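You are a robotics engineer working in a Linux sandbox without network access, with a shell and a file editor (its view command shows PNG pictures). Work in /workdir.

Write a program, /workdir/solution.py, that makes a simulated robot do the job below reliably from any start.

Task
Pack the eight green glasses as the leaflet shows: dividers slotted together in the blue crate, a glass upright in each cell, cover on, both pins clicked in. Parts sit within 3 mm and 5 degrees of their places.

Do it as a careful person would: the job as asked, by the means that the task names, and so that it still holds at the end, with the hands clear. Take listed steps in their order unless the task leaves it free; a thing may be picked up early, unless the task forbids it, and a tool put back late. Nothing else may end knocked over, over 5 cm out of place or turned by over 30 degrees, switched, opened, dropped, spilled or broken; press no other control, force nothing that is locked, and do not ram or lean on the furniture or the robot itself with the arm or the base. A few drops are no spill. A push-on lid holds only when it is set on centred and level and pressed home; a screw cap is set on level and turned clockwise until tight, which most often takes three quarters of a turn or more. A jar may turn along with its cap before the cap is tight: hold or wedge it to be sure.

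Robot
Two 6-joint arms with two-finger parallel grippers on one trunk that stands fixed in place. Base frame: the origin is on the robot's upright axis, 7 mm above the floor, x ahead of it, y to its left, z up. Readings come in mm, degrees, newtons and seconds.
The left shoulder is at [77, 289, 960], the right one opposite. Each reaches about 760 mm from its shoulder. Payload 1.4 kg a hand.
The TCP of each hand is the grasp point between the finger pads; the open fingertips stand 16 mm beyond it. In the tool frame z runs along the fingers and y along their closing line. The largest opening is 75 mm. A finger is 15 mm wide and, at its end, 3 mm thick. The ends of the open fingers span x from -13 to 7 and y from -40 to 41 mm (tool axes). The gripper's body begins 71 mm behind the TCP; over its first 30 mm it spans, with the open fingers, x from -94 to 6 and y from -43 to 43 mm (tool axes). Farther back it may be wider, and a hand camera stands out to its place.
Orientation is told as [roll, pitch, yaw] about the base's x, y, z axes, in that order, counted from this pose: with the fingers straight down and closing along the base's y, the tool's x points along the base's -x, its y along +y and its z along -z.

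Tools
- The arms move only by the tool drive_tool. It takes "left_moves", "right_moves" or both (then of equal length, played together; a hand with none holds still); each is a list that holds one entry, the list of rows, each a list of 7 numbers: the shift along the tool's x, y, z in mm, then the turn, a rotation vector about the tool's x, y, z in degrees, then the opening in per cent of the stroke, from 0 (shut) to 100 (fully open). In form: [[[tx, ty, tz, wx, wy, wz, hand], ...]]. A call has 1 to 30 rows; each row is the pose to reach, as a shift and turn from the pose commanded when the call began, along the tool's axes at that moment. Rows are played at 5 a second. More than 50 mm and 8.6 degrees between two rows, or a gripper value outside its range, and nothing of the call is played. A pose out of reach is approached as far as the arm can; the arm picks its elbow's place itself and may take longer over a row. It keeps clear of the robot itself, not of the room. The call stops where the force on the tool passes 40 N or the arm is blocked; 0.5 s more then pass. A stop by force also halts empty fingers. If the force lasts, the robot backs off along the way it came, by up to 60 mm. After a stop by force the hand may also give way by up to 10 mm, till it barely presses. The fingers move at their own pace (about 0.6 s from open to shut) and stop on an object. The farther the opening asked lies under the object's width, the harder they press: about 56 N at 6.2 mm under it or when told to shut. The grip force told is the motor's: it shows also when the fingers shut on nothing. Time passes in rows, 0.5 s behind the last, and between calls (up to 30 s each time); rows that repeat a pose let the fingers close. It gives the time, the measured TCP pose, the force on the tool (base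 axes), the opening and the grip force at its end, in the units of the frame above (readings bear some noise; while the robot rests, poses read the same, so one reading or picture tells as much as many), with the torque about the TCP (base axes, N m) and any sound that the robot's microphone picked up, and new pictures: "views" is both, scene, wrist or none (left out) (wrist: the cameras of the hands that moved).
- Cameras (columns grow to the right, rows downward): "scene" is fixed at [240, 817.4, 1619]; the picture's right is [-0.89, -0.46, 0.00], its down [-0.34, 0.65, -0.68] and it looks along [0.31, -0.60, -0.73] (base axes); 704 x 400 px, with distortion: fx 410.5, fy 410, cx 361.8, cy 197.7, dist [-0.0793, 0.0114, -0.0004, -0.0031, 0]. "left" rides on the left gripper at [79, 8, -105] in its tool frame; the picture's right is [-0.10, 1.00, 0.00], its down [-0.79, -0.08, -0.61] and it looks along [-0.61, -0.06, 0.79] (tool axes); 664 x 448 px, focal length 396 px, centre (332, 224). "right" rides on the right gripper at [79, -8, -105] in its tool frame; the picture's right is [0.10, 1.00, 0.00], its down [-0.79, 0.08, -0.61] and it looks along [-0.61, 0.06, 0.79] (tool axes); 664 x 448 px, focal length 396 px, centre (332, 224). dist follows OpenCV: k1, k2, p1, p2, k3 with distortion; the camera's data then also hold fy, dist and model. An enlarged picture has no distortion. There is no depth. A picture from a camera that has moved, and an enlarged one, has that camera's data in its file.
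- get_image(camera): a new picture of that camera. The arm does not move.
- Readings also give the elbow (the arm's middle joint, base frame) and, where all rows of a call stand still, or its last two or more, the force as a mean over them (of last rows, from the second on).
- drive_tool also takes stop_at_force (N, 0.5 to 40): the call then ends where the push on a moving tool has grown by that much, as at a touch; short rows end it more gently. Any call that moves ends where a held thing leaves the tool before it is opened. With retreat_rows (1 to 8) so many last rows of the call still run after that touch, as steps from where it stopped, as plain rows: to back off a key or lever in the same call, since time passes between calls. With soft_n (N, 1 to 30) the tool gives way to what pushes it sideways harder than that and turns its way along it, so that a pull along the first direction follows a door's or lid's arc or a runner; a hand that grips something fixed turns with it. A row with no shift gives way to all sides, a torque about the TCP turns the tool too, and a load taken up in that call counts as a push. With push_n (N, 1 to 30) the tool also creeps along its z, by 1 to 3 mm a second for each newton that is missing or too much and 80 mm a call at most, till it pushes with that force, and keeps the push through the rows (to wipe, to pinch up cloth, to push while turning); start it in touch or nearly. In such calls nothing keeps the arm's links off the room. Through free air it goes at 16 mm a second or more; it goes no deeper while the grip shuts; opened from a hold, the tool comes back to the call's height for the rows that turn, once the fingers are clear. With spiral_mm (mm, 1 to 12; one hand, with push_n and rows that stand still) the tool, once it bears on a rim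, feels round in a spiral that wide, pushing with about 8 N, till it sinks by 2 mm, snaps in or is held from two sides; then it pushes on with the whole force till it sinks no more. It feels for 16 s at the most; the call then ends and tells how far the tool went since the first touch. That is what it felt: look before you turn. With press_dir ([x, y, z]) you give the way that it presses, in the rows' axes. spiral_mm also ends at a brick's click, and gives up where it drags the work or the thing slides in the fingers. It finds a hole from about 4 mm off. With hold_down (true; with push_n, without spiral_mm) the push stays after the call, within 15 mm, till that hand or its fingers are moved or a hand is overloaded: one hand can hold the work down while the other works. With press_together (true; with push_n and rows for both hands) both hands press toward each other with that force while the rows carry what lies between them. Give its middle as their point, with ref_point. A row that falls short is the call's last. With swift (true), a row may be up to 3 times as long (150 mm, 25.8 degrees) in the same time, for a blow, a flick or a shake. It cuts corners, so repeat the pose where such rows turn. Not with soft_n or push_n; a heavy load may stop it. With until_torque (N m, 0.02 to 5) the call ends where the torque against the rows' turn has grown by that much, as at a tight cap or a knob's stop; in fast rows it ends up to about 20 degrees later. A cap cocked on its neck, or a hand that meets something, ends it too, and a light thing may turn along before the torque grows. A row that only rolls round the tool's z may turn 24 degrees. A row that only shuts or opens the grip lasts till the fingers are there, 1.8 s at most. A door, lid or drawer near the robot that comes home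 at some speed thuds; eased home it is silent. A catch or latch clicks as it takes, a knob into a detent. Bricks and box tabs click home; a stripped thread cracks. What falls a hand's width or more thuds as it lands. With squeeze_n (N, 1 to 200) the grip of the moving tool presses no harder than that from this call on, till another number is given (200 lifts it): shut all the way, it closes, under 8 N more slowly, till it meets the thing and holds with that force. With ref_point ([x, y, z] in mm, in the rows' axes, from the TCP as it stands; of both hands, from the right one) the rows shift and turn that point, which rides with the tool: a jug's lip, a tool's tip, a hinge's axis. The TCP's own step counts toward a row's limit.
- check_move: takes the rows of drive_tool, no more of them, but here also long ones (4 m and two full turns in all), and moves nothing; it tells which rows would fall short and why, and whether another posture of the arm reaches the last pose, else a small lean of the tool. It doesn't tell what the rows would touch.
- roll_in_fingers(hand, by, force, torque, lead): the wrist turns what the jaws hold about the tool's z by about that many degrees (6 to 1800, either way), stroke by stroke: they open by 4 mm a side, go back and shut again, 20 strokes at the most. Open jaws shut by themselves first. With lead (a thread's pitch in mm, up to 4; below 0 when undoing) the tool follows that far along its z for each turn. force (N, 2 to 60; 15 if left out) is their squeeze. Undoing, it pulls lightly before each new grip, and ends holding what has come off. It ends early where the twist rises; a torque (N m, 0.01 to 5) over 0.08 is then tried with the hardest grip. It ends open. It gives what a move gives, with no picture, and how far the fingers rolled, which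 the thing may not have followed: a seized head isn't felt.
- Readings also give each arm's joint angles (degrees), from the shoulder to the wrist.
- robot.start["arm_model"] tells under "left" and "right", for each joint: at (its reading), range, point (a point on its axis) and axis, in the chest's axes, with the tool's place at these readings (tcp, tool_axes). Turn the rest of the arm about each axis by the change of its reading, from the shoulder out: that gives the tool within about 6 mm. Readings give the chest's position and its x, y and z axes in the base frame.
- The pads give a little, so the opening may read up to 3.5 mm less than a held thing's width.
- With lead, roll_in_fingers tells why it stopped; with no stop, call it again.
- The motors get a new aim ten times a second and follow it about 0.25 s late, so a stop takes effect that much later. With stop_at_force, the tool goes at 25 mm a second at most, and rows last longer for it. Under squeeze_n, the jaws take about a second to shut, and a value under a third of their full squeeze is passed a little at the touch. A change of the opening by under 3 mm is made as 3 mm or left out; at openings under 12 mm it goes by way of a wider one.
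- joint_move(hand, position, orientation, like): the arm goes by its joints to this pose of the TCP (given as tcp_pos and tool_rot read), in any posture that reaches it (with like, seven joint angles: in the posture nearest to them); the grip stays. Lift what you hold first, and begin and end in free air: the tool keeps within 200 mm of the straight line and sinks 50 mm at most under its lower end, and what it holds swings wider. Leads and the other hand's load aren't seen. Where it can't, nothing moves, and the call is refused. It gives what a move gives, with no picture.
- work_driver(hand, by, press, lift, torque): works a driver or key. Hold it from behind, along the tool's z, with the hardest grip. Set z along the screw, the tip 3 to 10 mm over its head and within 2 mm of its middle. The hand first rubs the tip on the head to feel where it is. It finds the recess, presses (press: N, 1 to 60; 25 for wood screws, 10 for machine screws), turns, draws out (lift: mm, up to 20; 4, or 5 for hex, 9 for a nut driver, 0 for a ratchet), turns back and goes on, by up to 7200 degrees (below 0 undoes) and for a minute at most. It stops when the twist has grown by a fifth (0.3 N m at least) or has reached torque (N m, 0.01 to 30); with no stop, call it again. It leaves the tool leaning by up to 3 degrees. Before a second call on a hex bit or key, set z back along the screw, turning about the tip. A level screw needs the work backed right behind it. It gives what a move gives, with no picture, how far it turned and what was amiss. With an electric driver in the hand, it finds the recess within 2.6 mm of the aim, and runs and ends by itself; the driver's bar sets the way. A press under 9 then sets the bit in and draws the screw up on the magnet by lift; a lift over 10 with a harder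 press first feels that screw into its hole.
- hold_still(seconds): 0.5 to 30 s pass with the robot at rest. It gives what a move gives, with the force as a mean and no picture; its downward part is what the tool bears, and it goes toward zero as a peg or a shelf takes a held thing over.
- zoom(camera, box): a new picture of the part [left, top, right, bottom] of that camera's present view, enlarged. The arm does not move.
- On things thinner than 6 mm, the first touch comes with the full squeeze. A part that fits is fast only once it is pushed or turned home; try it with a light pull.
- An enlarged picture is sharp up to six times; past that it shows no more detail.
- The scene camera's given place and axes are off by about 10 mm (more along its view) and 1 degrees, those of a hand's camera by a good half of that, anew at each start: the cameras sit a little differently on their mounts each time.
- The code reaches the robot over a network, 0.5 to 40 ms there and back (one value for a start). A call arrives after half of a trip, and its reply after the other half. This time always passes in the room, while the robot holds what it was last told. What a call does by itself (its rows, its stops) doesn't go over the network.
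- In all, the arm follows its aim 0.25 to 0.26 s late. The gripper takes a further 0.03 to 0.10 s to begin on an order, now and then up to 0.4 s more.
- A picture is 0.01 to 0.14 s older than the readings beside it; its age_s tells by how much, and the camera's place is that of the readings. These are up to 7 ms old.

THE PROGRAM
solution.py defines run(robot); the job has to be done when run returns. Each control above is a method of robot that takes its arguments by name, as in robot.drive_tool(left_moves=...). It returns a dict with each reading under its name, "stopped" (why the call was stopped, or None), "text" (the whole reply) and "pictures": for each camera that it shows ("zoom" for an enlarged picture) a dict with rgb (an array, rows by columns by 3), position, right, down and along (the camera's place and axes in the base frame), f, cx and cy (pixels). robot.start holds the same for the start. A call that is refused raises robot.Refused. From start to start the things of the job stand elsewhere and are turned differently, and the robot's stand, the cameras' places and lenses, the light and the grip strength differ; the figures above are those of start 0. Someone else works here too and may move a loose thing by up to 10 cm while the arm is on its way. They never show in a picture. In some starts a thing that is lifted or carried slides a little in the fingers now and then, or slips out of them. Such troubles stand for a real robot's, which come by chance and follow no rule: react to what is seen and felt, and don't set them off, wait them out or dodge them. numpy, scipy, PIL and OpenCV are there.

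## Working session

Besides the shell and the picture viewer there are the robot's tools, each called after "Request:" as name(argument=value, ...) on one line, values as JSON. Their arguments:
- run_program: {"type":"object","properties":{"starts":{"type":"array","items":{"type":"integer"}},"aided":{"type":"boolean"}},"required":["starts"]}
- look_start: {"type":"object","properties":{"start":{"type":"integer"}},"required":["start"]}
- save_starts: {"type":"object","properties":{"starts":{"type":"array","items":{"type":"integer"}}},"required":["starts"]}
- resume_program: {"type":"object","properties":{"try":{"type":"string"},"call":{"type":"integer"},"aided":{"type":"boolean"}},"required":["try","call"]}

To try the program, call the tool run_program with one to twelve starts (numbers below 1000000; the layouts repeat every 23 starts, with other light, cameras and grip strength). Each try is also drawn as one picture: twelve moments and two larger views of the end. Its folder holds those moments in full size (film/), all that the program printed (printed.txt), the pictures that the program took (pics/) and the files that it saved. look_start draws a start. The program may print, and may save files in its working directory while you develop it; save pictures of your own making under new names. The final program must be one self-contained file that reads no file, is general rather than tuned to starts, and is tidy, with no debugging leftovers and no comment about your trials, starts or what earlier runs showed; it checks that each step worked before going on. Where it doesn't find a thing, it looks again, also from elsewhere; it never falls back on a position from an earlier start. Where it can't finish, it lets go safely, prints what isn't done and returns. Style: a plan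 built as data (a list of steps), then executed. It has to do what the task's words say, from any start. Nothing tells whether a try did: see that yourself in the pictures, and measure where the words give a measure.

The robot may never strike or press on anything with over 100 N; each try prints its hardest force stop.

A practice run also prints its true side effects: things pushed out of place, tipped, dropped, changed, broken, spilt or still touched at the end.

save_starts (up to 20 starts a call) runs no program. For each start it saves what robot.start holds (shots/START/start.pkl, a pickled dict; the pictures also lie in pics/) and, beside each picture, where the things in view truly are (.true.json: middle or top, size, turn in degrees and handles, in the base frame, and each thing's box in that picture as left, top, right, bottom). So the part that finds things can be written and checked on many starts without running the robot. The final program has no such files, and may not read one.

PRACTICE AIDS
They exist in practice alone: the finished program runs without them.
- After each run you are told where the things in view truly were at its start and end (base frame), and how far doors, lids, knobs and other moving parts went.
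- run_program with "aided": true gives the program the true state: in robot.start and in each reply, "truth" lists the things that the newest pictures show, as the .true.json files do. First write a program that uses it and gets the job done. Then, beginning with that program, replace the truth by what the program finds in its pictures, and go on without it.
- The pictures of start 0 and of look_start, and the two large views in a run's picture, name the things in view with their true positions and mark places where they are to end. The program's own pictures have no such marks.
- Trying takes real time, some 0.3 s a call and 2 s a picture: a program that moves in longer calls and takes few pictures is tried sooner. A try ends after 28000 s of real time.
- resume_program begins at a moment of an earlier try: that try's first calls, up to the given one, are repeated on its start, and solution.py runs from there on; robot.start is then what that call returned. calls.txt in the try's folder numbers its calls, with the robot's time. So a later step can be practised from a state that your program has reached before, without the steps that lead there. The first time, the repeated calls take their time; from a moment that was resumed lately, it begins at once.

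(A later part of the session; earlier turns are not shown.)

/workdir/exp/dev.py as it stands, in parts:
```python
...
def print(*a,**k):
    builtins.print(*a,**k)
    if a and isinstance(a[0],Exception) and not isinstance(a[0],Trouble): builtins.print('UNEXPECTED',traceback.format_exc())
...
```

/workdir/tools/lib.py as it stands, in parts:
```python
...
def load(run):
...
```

View /workdir/view/b.png

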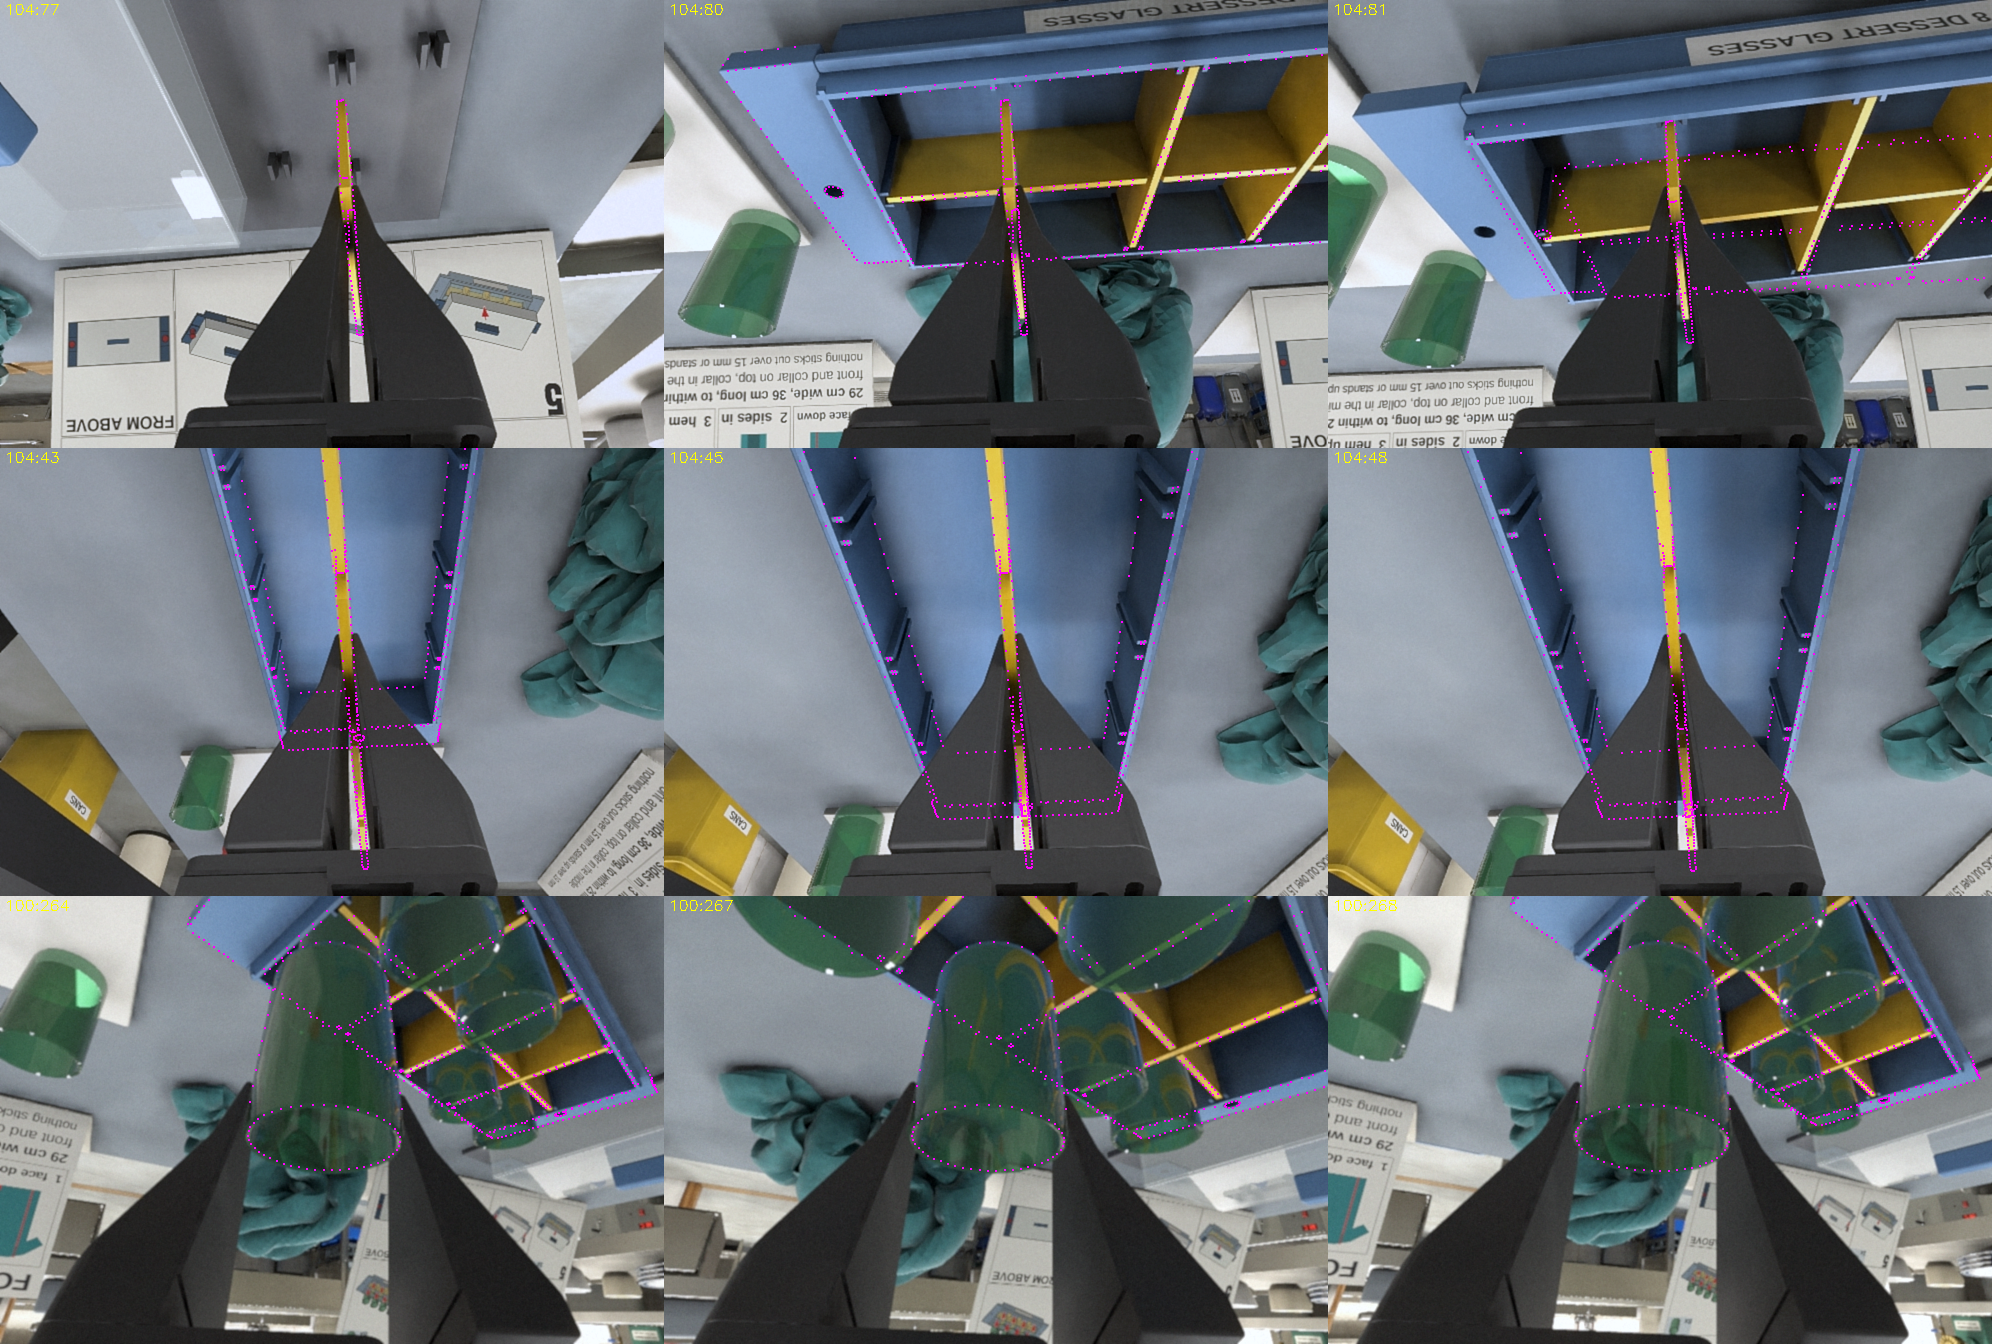

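```bash
cd /workdir && python3 - <<'EOF'
import pickle,numpy as np
np.set_printoptions(precision=1,suppress=True,linewidth=200)
D=pickle.load(open('runs/049_start100/dev.pkl','rb'))
for i in list(range(717,744)):
    n,kw,r=D['calls'][i]
    rows=kw.get('right_moves'); print(i+1,n[:5],len(rows[0]) if rows else '',np.array(rows[0][-1][:3]) if rows else '',r.get('right_tcp_pos'),r.get('right_ft_force'),r.get('right_joint angles'))
for k in (125,126,127,130,186,259):
    print(k,D['pics'][k]['t'],[(t['centre'],t['tilt']) for t in D['pics'][k]['truth'] if 'dessert' in t['name'] and t['centre'][1]<0])
print(D['calls'][391][2]['text'][:900])
EOF
cat src/d_arm.py
```

```text
718 drive 12 [149.  207.4 -57.2] [369.3, 45.5, 910.5] [4.0, 0.9, 1.1] [47.5, 27.5, 0.0, 88.0, 36.4, 90.8, 9.8]
719 get_i   None None None
720 drive 7 [-73.8  54.   41.3] [402.5, 140.8, 918.3] [-2.4, -4.8, -1.8] [51.7, 52.7, 0.0, 44.3, 54.4, 91.9, 13.6]
721 drive 4 [ 7.4  0.8 12.2] [400.3, 142.2, 902.7] [6.6, 7.0, 0.1] [52.0, 53.2, 0.0, 46.7, 52.1, 92.1, 13.8]
722 drive 3 [-2.  -1.1 -4.7] [401.2, 141.0, 904.1] [3.1, 4.0, 0.4] [51.8, 52.3, 0.0, 48.1, 51.2, 92.1, 13.7]
723 drive 3 [2.3 1.1 0.3] [399.3, 140.3, 902.2] [3.0, 3.5, -1.4] [52.0, 51.9, 0.0, 49.3, 50.6, 92.2, 13.7]
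724 drive 3 [1.5 0.  0.8] [398.8, 138.8, 900.3] [-5.2, -6.8, -3.6] [51.9, 51.5, 0.0, 50.4, 50.0, 92.1, 13.8]
725 drive 7 [10.9 -1.5 27.4] [401.2, 142.8, 879.1] [1.6, 1.1, 1.8] [51.9, 53.0, 0.0, 52.5, 46.3, 92.1, 13.8]
726 drive 3 [-16.9   0.  -18.6] [405.1, 145.1, 895.0] [-6.5, -8.0, -2.8] [51.8, 52.8, 0.0, 49.5, 48.3, 92.1, 13.7]
727 drive 9 [ 68.6 -55.1 -60.4] [370.8, 46.1, 917.1] [0.1, 1.2, -0.5] [47.3, 26.8, 0.0, 87.8, 36.5, 90.5, 9.7]
728 get_i   None None None
729 drive 7 [-73.8  54.9  40.2] [403.3, 140.4, 919.1] [-3.6, -4.2, -1.6] [51.6, 53.1, 0.0, 43.3, 55.1, 92.0, 13.3]
730 drive 4 [ 7.4  1.1 12.3] [401.4, 140.9, 901.8] [2.3, 1.7, -0.9] [51.8, 53.8, 0.0, 45.7, 53.0, 92.0, 13.6]
731 drive 1 [-1.6  0.9 -4.8] [400.9, 141.0, 902.6] [3.0, 2.9, 0.9] [51.8, 53.5, 0.0, 46.1, 52.8, 92.0, 13.7]
732 drive 3 [ 1.7 -0.5  0.5] [399.9, 140.1, 902.6] [8.2, 10.3, 1.0] [51.9, 52.4, 0.0, 48.3, 51.4, 92.1, 13.7]
733 drive 3 [ 1.6 -0.7  1.3] [399.0, 139.3, 899.6] [2.6, 3.4, 0.8] [51.9, 52.2, 0.0, 49.2, 50.8, 92.2, 13.8]
734 drive 6 [10.4 -3.  26.9] [401.5, 141.0, 877.3] [-6.5, -9.0, -2.5] [51.8, 53.5, 0.0, 51.9, 47.0, 92.2, 13.7]
735 get_i   None None None
736 drive 3 [1.4 1.5 1.9] [399.9, 142.1, 871.6] [-7.5, -10.7, -1.7] [52.0, 53.6, 0.0, 52.9, 46.0, 92.0, 13.5]
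737 drive 1 [-1.5 -2.5 -4.5] [401.9, 140.4, 872.4] [2.2, 2.2, -1.4] [51.7, 53.5, 0.0, 52.8, 46.1, 92.0, 13.6]
738 drive 3 [0.8 3.1 0.4] [400.2, 141.5, 874.4] [3.4, 3.0, 0.0] [52.0, 52.9, 0.0, 53.8, 45.4, 92.1, 13.6]
739 drive 3 [ 1.4 -1.   0.5] [400.1, 140.9, 872.7] [2.4, 2.7, -1.1] [51.9, 52.7, 0.0, 54.5, 44.8, 92.1, 13.6]
740 drive 3 [ 1.5 -0.2  0.6] [398.8, 139.3, 871.6] [3.1, 4.6, -0.9] [51.9, 51.9, 0.0, 56.2, 43.8, 92.1, 13.6]
741 get_i   None None None
742 drive 5 [ 2.5  0.3 17.5] [402.6, 145.2, 860.8] [-3.8, -4.7, -1.4] [52.0, 54.0, 0.0, 54.9, 42.7, 92.1, 13.6]
743 drive 3 [-19.1   0.5 -22.3] [407.2, 147.3, 878.1] [-0.6, -0.6, -1.5] [51.8, 53.6, 0.0, 52.0, 44.8, 92.2, 13.6]
744 drive 9 [ 64.  -54.4 -73.3] [371.2, 47.3, 918.5] [-0.5, 0.9, 0.2] [47.4, 27.0, 0.0, 87.2, 36.8, 90.6, 9.7]
125 581.1 [([554.0, -34.0, 790.0], 0), ([574.0, -111.0, 790.0], 0), ([476.0, -54.0, 790.0], 0), ([333.0, -150.0, 787.0], 20)]
126 603.8 [([554.0, -34.0, 790.0], 0), ([574.0, -111.0, 790.0], 0), ([476.0, -54.0, 790.0], 0), ([14023.0, -9591.0, -60017.0], 141)]
127 605.9 [([554.0, -34.0, 790.0], 0), ([574.0, -111.0, 790.0], 0), ([476.0, -54.0, 790.0], 0), ([14023.0, -9591.0, -60017.0], 141)]
130 616.6 [([554.0, -34.0, 790.0], 0), ([574.0, -111.0, 790.0], 0), ([476.0, -54.0, 790.0], 0), ([14023.0, -9591.0, -60017.0], 141)]
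186 781.8 [([554.0, -34.0, 790.0], 0), ([574.0, -111.0, 790.0], 0), ([476.0, -54.0, 790.0], 0), ([14023.0, -9591.0, -60017.0], 141)]
259 1030.8 [([554.0, -34.0, 790.0], 0), ([574.0, -111.0, 790.0], 0), ([14023.0, -9591.0, -60017.0], 141)]
time_s: 587.6
left_tcp_pos: [325.4, -158.6, 910.4]
left_tool_rot: [15.1, -4.1, -130.0]
left_ft_force: [-0.6, -0.9, -0.2]
left_wrist_torque: [-0.01, 0.0, 0.0]
left_gripper_width: 0.0
left_gripper_force: 39.9
left_joint angles: [65.1, 53.2, 0.0, 44.4, 66.9, 92.7, -64.7]
left_elbow: [157.2, 90.0, 1118.2]
right_tcp_pos: [127.6, -542.2, 976.7]
right_tool_rot: [0.4, 0.2, -74.9]
right_ft_force: [-0.1, 0.5, 0.4]
right_wrist_torque: [-0.01, 0.0, 0.0]
right_gripper_width: 74.5
right_gripper_force: 0.0
right_joint angles: [-74.7, 5.2, 0.0, 99.9, 75.1, 89.6, 0.2]
right_elbow: [72.0, -342.1, 1223.1]
left joints allow a turn about the tool's z of: [50.0, -30.0]
chest position: [0.0, -0.1, 959.9]
chest axes: [[1.0, 0.0, 0.0], [0.0, 1.0, 0.0], [0.0, 0.0, 1.0]]
heard: crash
stopped in row 8 (left hand): the held thing left the tool; the commanded pose is now the measured one

# ---------------------------------------------------------------- one arm

class Trouble(Exception):
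    """A step did not go as planned."""


STIFFNESS = np.radians([80.0, 80.0, 80.0, 10.0, 10.0, 10.0])  # N m per degree
FRICTION = np.array([0.24, 0.33, 0.22, 0.16, 0.18, 0.18])  # degrees by which each joint trails its command
PLAY = 0.14  # degrees to either side by which the first joint's motor turns before the arm follows
# What makes the hand lie elsewhere than it is read: the foot's shift and tilt, the joints' offsets,
# the sag of three joints under their load, the first joint's play and the fingers' seat.
USUAL_ERRORS = np.r_[np.zeros(11), 0.03, 0.05, 0.25, -1.0, np.zeros(6)]
ERROR_SPREAD = np.r_[[5.0] * 3, [0.6] * 2, [1.0] * 3, [3.0] * 3, 0.02, 0.03, 0.15, 0.25, [1.0] * 3, [0.4] * 3]
Sighting = namedtuple('Sighting', 'joints lag crate weight')


def weight_torques(hand, joints):
    """The arm's own weight on shoulder, elbow and wrist, in N m."""
    _, at, axes = chain(hand, joints)
    places = np.array([(at[1] + at[2]) / 2, (at[2] + at[3]) / 2, 0.25 * at[3] + 0.75 * at[4] - 55 * axes[4],
                       at[4] + 55 * axes[5]])
    weights = np.array([1.47, 0.98, 0.47, 1.1]) * 0.00981
    out = np.array([axes[1, 1], -axes[1, 0], 0.0])
    return np.array([weights[k:] @ (places[k:] - at[k + 1]) @ out for k in range(3)])


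def true_pose(hand, joints, lag, errors):
    true = joints + errors[5:11] + np.clip(lag, -0.35, 0.35) * np.r_[errors[14], [-0.08] * 5]
    true[1:4] += errors[11:14] * weight_torques(hand, joints)
    foot = pose(ARM_FOOT[hand] + errors[:3], turn((errors[3], errors[4], 0))) @ pose(-ARM_FOOT[hand])
    return foot @ forward(hand, true) @ nudge(errors[15:])


def camera_pose(data):
    left, _, right = np.linalg.svd(np.array([data['right'], data['down'], data['along']]).T)
    return pose(data['position'], left @ right)


def eased(length):
    """Shares of a way that is `length` full rows long, with a gentle start and end."""
    steps = np.r_[0.4, np.ones(max(0, math.ceil(length - 1.1))), 0.5, 0.2] if length > 0.6 else np.ones(1)
    return np.cumsum(steps) / steps.sum()


class Arm:
    """Moves one hand to true poses in the room and takes its pictures."""

    def __init__(self, robot, hand):
        self.robot, self.hand = robot, hand
        self.errors, self.room = USUAL_ERRORS.copy(), np.eye(4)
        self.heard, self.bearing = '', 0.0
        self.read(robot.start)
        self.aim, self.opening = self.reading, self.width
        self.told_mount = inverse(self.reading) @ camera_pose(robot.start['pictures'][hand])
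        self.mount = self.told_mount
        self.greys = []
        self.held = None
        self.grasp = self.hold = np.eye(4)  # the held thing's pose in the hand: as last seen well, and as last seen

    def read(self, reply):
        self.reading = pose(reply[self.hand + '_tcp_pos'], axes_of(reply[self.hand + '_tool_rot']))
        self.width = reply[self.hand + '_gripper_width']
        self.posture = reply[self.hand + '_joint angles']
        self.heard += reply.get('text', '')
        self.bearing = np.clip(self.bearing, self.joints[0] - PLAY, self.joints[0] + PLAY)

    @property
    def joints(self):
        return backward(self.hand, self.reading)[0]

    @property
    def lag(self):
        """How far the first joint trails its motor, and the other motors their commands."""
        joints = self.joints
        return np.r_[joints[0] - self.bearing, backward(self.hand, self.aim)[0][1:] - joints[1:]]

    @property
    def tool(self):
        return self.room @ true_pose(self.hand, self.joints, self.lag, self.errors)

    @property
    def holding(self):
        return self.held is not None and self.width > 0.4 * self.held.kind.widths.min()

    def tool_at(self, joints):
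        return self.room @ true_pose(self.hand, joints, np.zeros(6), self.errors)

    def reach(self, tools):
        """Roughly the joints for many true poses, and the room left to the arm's limits."""
        foot = self.room @ pose(ARM_FOOT[self.hand] + self.errors[:3], turn((*self.errors[3:5], 0)))
        offsets = self.errors[5:11] + np.r_[0, self.errors[11:14] * [10, 5, 0.5], 0, 0]
        return backward(self.hand, pose(ARM_FOOT[self.hand]) @ inverse(foot) @ tools, offsets)

    def joints_for(self, goal):
        joints = self.reach(goal)[0]
        for _ in range(3):
            joints = joints + self.reach(goal)[0] - self.reach(self.tool_at(joints))[0]
        return joints

    def relax(self):
        """Commands the pose at which the hand is; after that the commanded pose is known exactly."""
        self.aim = self.reading
        with contextlib.suppress(self.robot.Refused):
            self.read(self.robot.joint_move(hand=self.hand, position=self.aim[:3, 3].tolist(),
                                            orientation=rpy_of(self.aim).tolist(), like=list(self.posture)))

    def play(self, aims, **options):
        """Commands these poses, one to a row."""
        path = [self.aim]
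        for aim in aims:
            start, step = path[-1], difference(path[-1], aim)
            parts = max(1, math.ceil(max(np.linalg.norm(step[:3]) / 48, np.linalg.norm(step[3:]) / 8.3)))
            path += [start @ nudge(step * (k + 1) / parts) for k in range(parts)]
        opening = float(np.clip(100 * self.opening / STROKE, 0, 100))
        for first in range(1, len(path), 30):
            rows = [difference(self.aim, aim).tolist() + [opening] for aim in path[first:first + 30]]
            reply = self.robot.drive_tool(**{self.hand + '_moves': [rows]}, **options)
            self.read(reply)
            self.aim = path[first:first + 30][-1]
            if reply['stopped'] or 'out of reach' in reply['text']:
                self.relax()
            if reply['stopped']:
                raise Trouble(f'the {self.hand} arm was stopped: {reply["stopped"]}')

    def give(self, joints, force, point=(0, 0, 0)):
        """How far the commands must lead the joints for this point of the tool to exert that force."""
        tool, at, axes = chain(self.hand, joints)
        return np.cross(axes, apply(tool, point) - at) @ force / 1000 / STIFFNESS

    def follow(self, way, **options):
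        if self.held:
            middle = apply(self.hold, self.held.kind.middle)
            way = [joints + self.give(joints, UP * self.held.kind.weight, middle) for joints in way]
        self.play([forward(self.hand, joints) for joints in way], **options)

    def slide(self, goal, pace=12.0):
        """Goes straight to a true pose, `pace` mm a row, leading each joint by its friction."""
        start = self.tool
        step = difference(start, goal)
        length = max(np.linalg.norm(step[:3]) / pace, np.linalg.norm(step[3:]) / 5)
        way = np.array([self.joints_for(start @ nudge(step * share)) for share in (0, *eased(length))])
        self.follow(way[1:] + np.clip((way[1:] - way[0]) / 0.1, -1, 1) * FRICTION)

    def misses(self, goal):
        """How far the hand, or each point of what it holds, is from where it would be at this pose."""
        points = apply(self.hold, self.held.kind.hull) if self.held else [(0, 0, 10)]
        return apply(goal, points) - apply(self.tool, points)

    def near(self, goal, within):
        misses = self.misses(goal)
        return np.hypot(*misses.T[:2]).max() < within and abs(misses[:, 2].mean()) < 1.5 * within

    def settle(self, goal, within=0.8, pace=12.0):
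        """Goes to a true pose in free air until it is that near to it."""
        extra = np.zeros(3)
        for attempt in range(7):
            if self.near(goal, within + 0.08 * attempt):
                break
            extra += 0.4 * np.clip(self.misses(goal).mean(0), -3, 3) * (attempt > 0)
            self.slide(pose(extra) @ goal, pace)

    def home_in(self, see_goal, within):
        """Looks and corrects until a picture shows the hand at the goal that `see_goal` finds in it."""
        for attempt in range(4):
            goal = see_goal(self.picture())
            if self.near(goal, within * (1.2 + 0.3 * attempt)):
                break
            self.settle(goal, within)
            if not self.near(goal, within + 2):  # something is in the way
                break

    def press(self, force, over=None):
        """Presses straight down with about this force, where the hand is or else right over that pose."""
        joints = self.joints if over is None else self.joints_for(shift(z=(self.tool - over)[2, 3]) @ over)
        lead = self.give(joints, -UP * force, (0, 0, 10))
        start, end = backward(self.hand, self.aim)[0], joints + lead + np.clip(lead, -FRICTION, FRICTION)
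        self.follow([start + (end - start) * share for share in (*eased(abs(end - start).max() / 1.2), 1)])

    def grip(self, width, **options):
        rows = 2 + int(abs(width - self.width) / 20)
        self.opening = width
        self.play([self.aim] * rows, **options)

    def picture(self):
        data = self.robot.get_image(camera=self.hand)['pictures'][self.hand]
        self.reading = camera_pose(data) @ inverse(self.told_mount)
        grey = np.median(np.asarray(data['rgb'])[-10:, 260:400].reshape(-1, 3), 0) + 1.0  # the gripper's body
        self.greys.append(grey / grey.mean())
        picture = Picture(data, self.tool @ self.mount, 1 / np.median(self.greys, 0))
        picture.hide([apply(self.tool, hull) for hull in gripper_hulls(self.width)])
        return picture

    def find_fingers(self):
        """Learns from the open fingers' outline how the camera sits on the hand."""
        picture = self.picture()
        picture.eye, picture.clear[:] = self.told_mount, 1
        edges = finger_edges(self.width)
        for offset in sorted(lattice(*box(15, 15, -10, 10), 5), key=np.linalg.norm):
            guess = pose(self.told_mount[:3, :3] @ (offset * [1, 1, 2]))
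            found = fit([picture], lambda eye: edges, guess, (8, 8, 8, 0.3, 0.3, 0.3), (16, 10, 6, 3, 2))
            if found.share > 0.82:
                self.mount = inverse(found.frame) @ self.told_mount
                return True
        return False

    def sighting(self, seen, spread):
        """A record of the crate's pose in the camera's frame, from where the arm is now."""
        spread = spread * 0.5 + np.diag([0.3, 0.3, 0.3, 0.06, 0.06, 0.06]) ** 2
        return Sighting(self.joints, self.lag, self.mount @ seen, np.linalg.cholesky(np.linalg.inv(spread)).T)

    def calibrate(self, sightings):
        """Finds the arm's errors with which all sightings show one level crate; gives it and their misses."""
        def seen(errors):
            return [true_pose(self.hand, s.joints, s.lag, errors) @ s.crate for s in sightings]

        first = levelled(seen(self.errors)[-1])

        def crate(x):
            return first @ nudge([*x[-4:-1], 0, 0, x[-1]])

        def misses(x):
            return [difference(facing(crate(x), frame), frame) for frame in seen(USUAL_ERRORS + x[:-4] * ERROR_SPREAD)]

        def cost(x):
            return np.concatenate([s.weight @ miss for s, miss in zip(sightings, misses(x))] + [x[:-4]])

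        def lengths(costs):
            return np.linalg.norm(costs[:6 * len(sightings)].reshape(-1, 6), axis=1)

        x = np.r_[(self.errors - USUAL_ERRORS) / ERROR_SPREAD, np.zeros(4)]
        for robust in (False, False, True, True):
            now = cost(x)
            slopes = np.array([(cost(x + step) - now) / 0.01 for step in 0.01 * np.eye(len(x))]).T
            trust = np.ones(len(now))
            if robust:
                trust[:6 * len(sightings)] = np.repeat(1 / np.hypot(1, lengths(now) / 5), 6)
            x -= np.linalg.lstsq(slopes * trust[:, None], now * trust, rcond=None)[0]
        self.errors = USUAL_ERRORS + x[:-4] * ERROR_SPREAD
        return crate(x), lengths(cost(x))
```

```bash
cd /workdir && cat src/b_things.py
```

```text
# ---------------------------------------------------------------- kinds of things

SPARE = 7.0  # how much wider than the thing the fingers open where room is short


def grips(places, leans):
    """Tool poses on a thing: at these (x, z) places, closing along its y and leaning camera-down about that line."""
    return np.array([shift(x, 0, z) @ spin(y=-lean) @ pose(axes=FINGERS_DOWN) for x, z in places for lean in leans])


def bite(tools, depth):
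    """The same grips, drawn back till the fingertips reach `depth` under each place."""
    lowest = (tools[:, 2, :3] @ FINGER_BACK.T).min(1)
    return np.array([tool @ shift(z=(depth + low) / -tool[2, 2]) for tool, low in zip(tools, lowest)])


def ring(levels, count=8):
    return np.concatenate([circle(UP * z, radius, 1, ANY, count).points for z, radius in levels])


def lattice(low, high, step=34.0):
    return np.array(list(itertools.product(*(np.linspace(a, b, 1 + math.ceil((b - a) / step))
                                             for a, b in zip(low, high)))))


@dataclass(eq=False)
class Kind:
    """What a sort of thing looks like, how much room it takes and how it is handled."""
    name: str
    count: int
    shape: object
    bulk: list
    colour: str
    grips: object = ()
    widths: object = 0.0  # between the fingers, for each grip
    qualms: object = 0.0  # how much worse than the best each grip is
    weight: float = 0.0
    entry: float = 0.0  # how far over its seat it meets the seat's rim
    lift: float = 0.0  # how far it goes straight up and down
    aside: float = 0.0  # how far from its plane a camera has to be to see it well
    play: tuple = (2.5, 2.5, 1, 0.7, 0.7, 0.7)  # how it can be shifted and turned in its seat
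    perches: tuple = ()  # how it can be stuck over its seat
    leeway: float = 2.3  # how far it may be seen off its seat before it is put in anew
    shares: tuple = (0.45, 0.85)  # of its edges that must show in the hand for it to be seen, and to be seen well
    round: bool = False
    seated: object = None  # what shows of it in its seat, where that is not all of it
    opaque: object = None  # the corners of what can't be seen through, where that is not all of it

    def __post_init__(self):
        self.hull = np.concatenate([ring([(low[2], high[0]), (high[2], high[0])], 12) if self.round
                                    else lattice(low, high) for low, high in self.bulk])
        self.opaque = self.hull if self.opaque is None else self.opaque
        self.seated = self.seated or self.shape
        self.middle = (self.hull.min(0) + self.hull.max(0)) / 2
        self.twins = np.array([spin(z=angle) for angle in range(0, 360, 10 if self.round else 180)])
        self.holds = self.twins[:, None] @ np.reshape(self.grips, (-1, 4, 4))
        self.widths, self.qualms = (np.broadcast_to(values, len(self.grips)) for values in (self.widths, self.qualms))

    def centred(self, frame):
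        """What shows of a thing that is turned like this frame, as a shape about its middle."""
        return placed(GLASS_PATCH if self is GLASS and tilt(frame) > 35 else self.shape, pose(-self.middle))


def divider(name, count, half, slots, slots_up, offsets):
    places = [(x, DIVIDER_HEIGHT - 8) for x in offsets]
    deep, shallow = (bite(grips(places, range(-30, 41, 5)), depth) for depth in (14, 8))
    tools = np.r_[deep, shallow]
    qualms = 0.2 * (tools[:, 0, 3] / 30) ** 2 + np.repeat([0, 0.7], len(deep))
    return Kind(name, count, divider_shape(half, slots, slots_up), [box(half, 1.5, 0, DIVIDER_HEIGHT)], 'yellow', tools,
                widths=3, qualms=qualms, weight=half / 300, entry=CRATE_TOP - FLOOR, lift=66, aside=64,
                play=(0.3, 0.6, 3, 0.1, 2, 0.4), perches=[shift(z=height) for height in (5, 12, 20, 28)],
                seated=divider_top(half))


def round_grips(depth, *groups):
    """Grips, widths and qualms from groups of them; the fingertips reach `depth` beyond the thing's axis."""
    rows = ((tool @ shift(1.3, 0, depth - 16), *rest) for tools, *rest in groups for tool in tools)
    return map(np.array, zip(*rows))


def endwise(length, off_axis):
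    return [shift(z=length / 2) @ spin(x=way) @ shift(z=-off_axis) for way in (90, -90)], length


ACROSS = (75, 90, 105, -75, -90, -105)
GLASS_GRIPS = round_grips(
    12.5, (grips([(0, GLASS_HEIGHT - 8)], range(-55, 81, 5)), 48.5, 0),
    # for a glass that has fallen over:
    (grips([(0, 20)], ACROSS), 46, 2), (grips([(0, 46)], ACROSS), 48, 2),
    (grips([(0, 12)], (130, 139, 150, -130)), 45.4, 2), (*endwise(GLASS_HEIGHT, 16), 3),
    (grips([(-5, 3)], (138,)), 45, 8), (grips([(5, 63)], (-38,)), 48.5, 8))
PIN_GRIPS = round_grips(
    6.5, (grips([(0, 29)], (15, 30, 40, 46, 50, 55, 60, 125, -125, *ACROSS)), 21, 0),
    (grips([(0, 39)], (-56, -62, -68)), 21, 0), (grips([(0, 39)], (-45, -50)), 21, 0.5),
    (grips([(0, 29)], (0, -15)), 21, 0.8),  # the head hides the tip from the camera
    # for a pin that lies hemmed in:
    (grips([(0, 19), (0, 39)], ACROSS), 20.5, 1.5), (grips([(0, 7)], ACROSS[3:]), 7.9, 2), (*endwise(PIN_LENGTH, 0), 2))

LONG = divider('long divider', 1, LONG_HALF, (PITCH, 0, -PITCH), True, (-38, -28, 26, 36))
SHORT = divider('short divider', 3, SHORT_HALF, (0,), False, (-36, -28, -20))
GLASS = Kind('glass', 8, glass_shape, [box(GLASS_RADIUS, GLASS_RADIUS, 0, GLASS_HEIGHT)], 'green', *GLASS_GRIPS,
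             weight=1.6, entry=CRATE_TOP - FLOOR, lift=85, play=(4, 4, 0.2, 0.2, 0.2, 0.01), round=True,
             leeway=1.9, shares=(0.6, 0.6), seated=lambda eye: GLASS_RIM)
COVER = Kind('cover', 1, cover_shape(),
             [box(COVER_LENGTH, COVER_WIDTH, 0, COVER_HEIGHT), box(CRATE_LENGTH, TAB_WIDTH, 0, TAB),
              box(HANDLE_LENGTH, 7, COVER_HEIGHT, HANDLE_TOP)], 'blue',
             bite(grips([(0, HANDLE_TOP - 10)], range(-30, 46, 5)), 9),
             widths=14, weight=2.0, entry=CRATE_TOP - LEDGE, lift=55, play=(3, 3, 3, 2, 2, 1),
             perches=[shift(z=10)] + [shift(z=5) @ spin(2 * x, y) for x, y, _ in ring([(0, 2.1)], 4)],
             opaque=corners(*box(HANDLE_LENGTH, 7, COVER_HEIGHT, HANDLE_TOP)))
PIN = Kind('pin', 2, Turned(PIN_PROFILE, RED), [box(10.5, 10.5, PIN_SHAFT, PIN_LENGTH), box(4, 4, 0, PIN_SHAFT)],
           'red', *PIN_GRIPS, weight=0.1, entry=PIN_SHAFT, lift=62, play=(1, 1, 4, 3, 3, 0.01),
           perches=[shift(z=5), shift(z=10)] + [shift(z=9) @ pose(axes=turn(lean)) for lean in ring([(0, 13)])],
           round=True, seated=Turned(PIN_PROFILE[3:], RED))
PIN_HEAD = Kind('pin', 0, PIN.shape, PIN.bulk, 'red', grips([(0, PIN_LENGTH)], range(-35, 56, 5)) @ shift(z=-16),
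                widths=-SPARE, lift=30, round=True)
CRATE = Kind('crate', 1, EMPTY_CRATE, [box(CRATE_BODY, CRATE_WIDTH, 0, FLOOR), *EMPTY_CRATE.blocks], 'blue',
             shift(y=(INNER_WIDTH + CRATE_WIDTH) / 2) @ bite(grips([(-40, 38), (24, 38)], range(-20, 41, 10)), 24),
             widths=10.5, weight=4.4, lift=25)
HOLDER = Kind('pin holder', 1, holder_shape(), [box(*HOLDER_SIZE[:2], 0, HOLDER_SIZE[2])], 'white')
SEATS = {  # where the parts go, in the crate's frame
    LONG: [shift(z=FLOOR)],
    SHORT: [shift(k * PITCH, 0, FLOOR) @ spin(z=90) for k in (-1, 0, 1)],
    GLASS: [shift(x, y, FLOOR) for x in (-96, -32, 32, 96) for y in (-30, 30)],
    COVER: [shift(z=LEDGE)],
    PIN: [shift(x, 0, LEDGE + TAB - PIN_SHAFT) for x in (-HOLE, HOLE)],
}


class Thing:
    def __init__(self, kind, frame):
        if kind.round:
            frame = frame @ spin(z=math.degrees(math.atan2(frame[2, 1], frame[2, 0])))  # its y is level
        self.kind, self.frame = kind, frame
        self.seat = None  # its pose in the crate's frame, once it is there
        self.leeway = kind.leeway
        self.clicked = False
        self.looks = 0  # each close look at it is from another side
        self.qualms = 0.0  # about the ways of taking it that have failed

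    @property
    def middle(self):
        return apply(self.frame, self.kind.middle)

    @property
    def hull(self):
        return apply(self.frame, self.kind.hull)

    def best_side(self, place):
        """The direction from which it is best seen by an arm that stands at this place."""
        return UP + self.frame[:3, 1] * np.sign(self.frame[:3, 1] @ (place - self.middle)) * self.kind.aside / 120

    def shun(self, hold):
        alike = np.linalg.norm((self.kind.holds - hold) * [1, 1, 1, 0.04], axis=(2, 3)) < 0.7
        self.qualms = self.qualms + 1.5 * alike

    def is_at(self, other):
        return self.kind is other.kind and np.linalg.norm(self.middle - other.middle) < 18

    def is_in(self, seat):
        return self.seat is not None and np.allclose(self.seat[:3, 3], seat[:3, 3])

    def contains(self, point):
        size = np.maximum(self.kind.hull.max(0) - self.kind.middle, 14) * 1.1
        return (abs(apply(inverse(self.frame), point) - self.kind.middle) < size).all()
```

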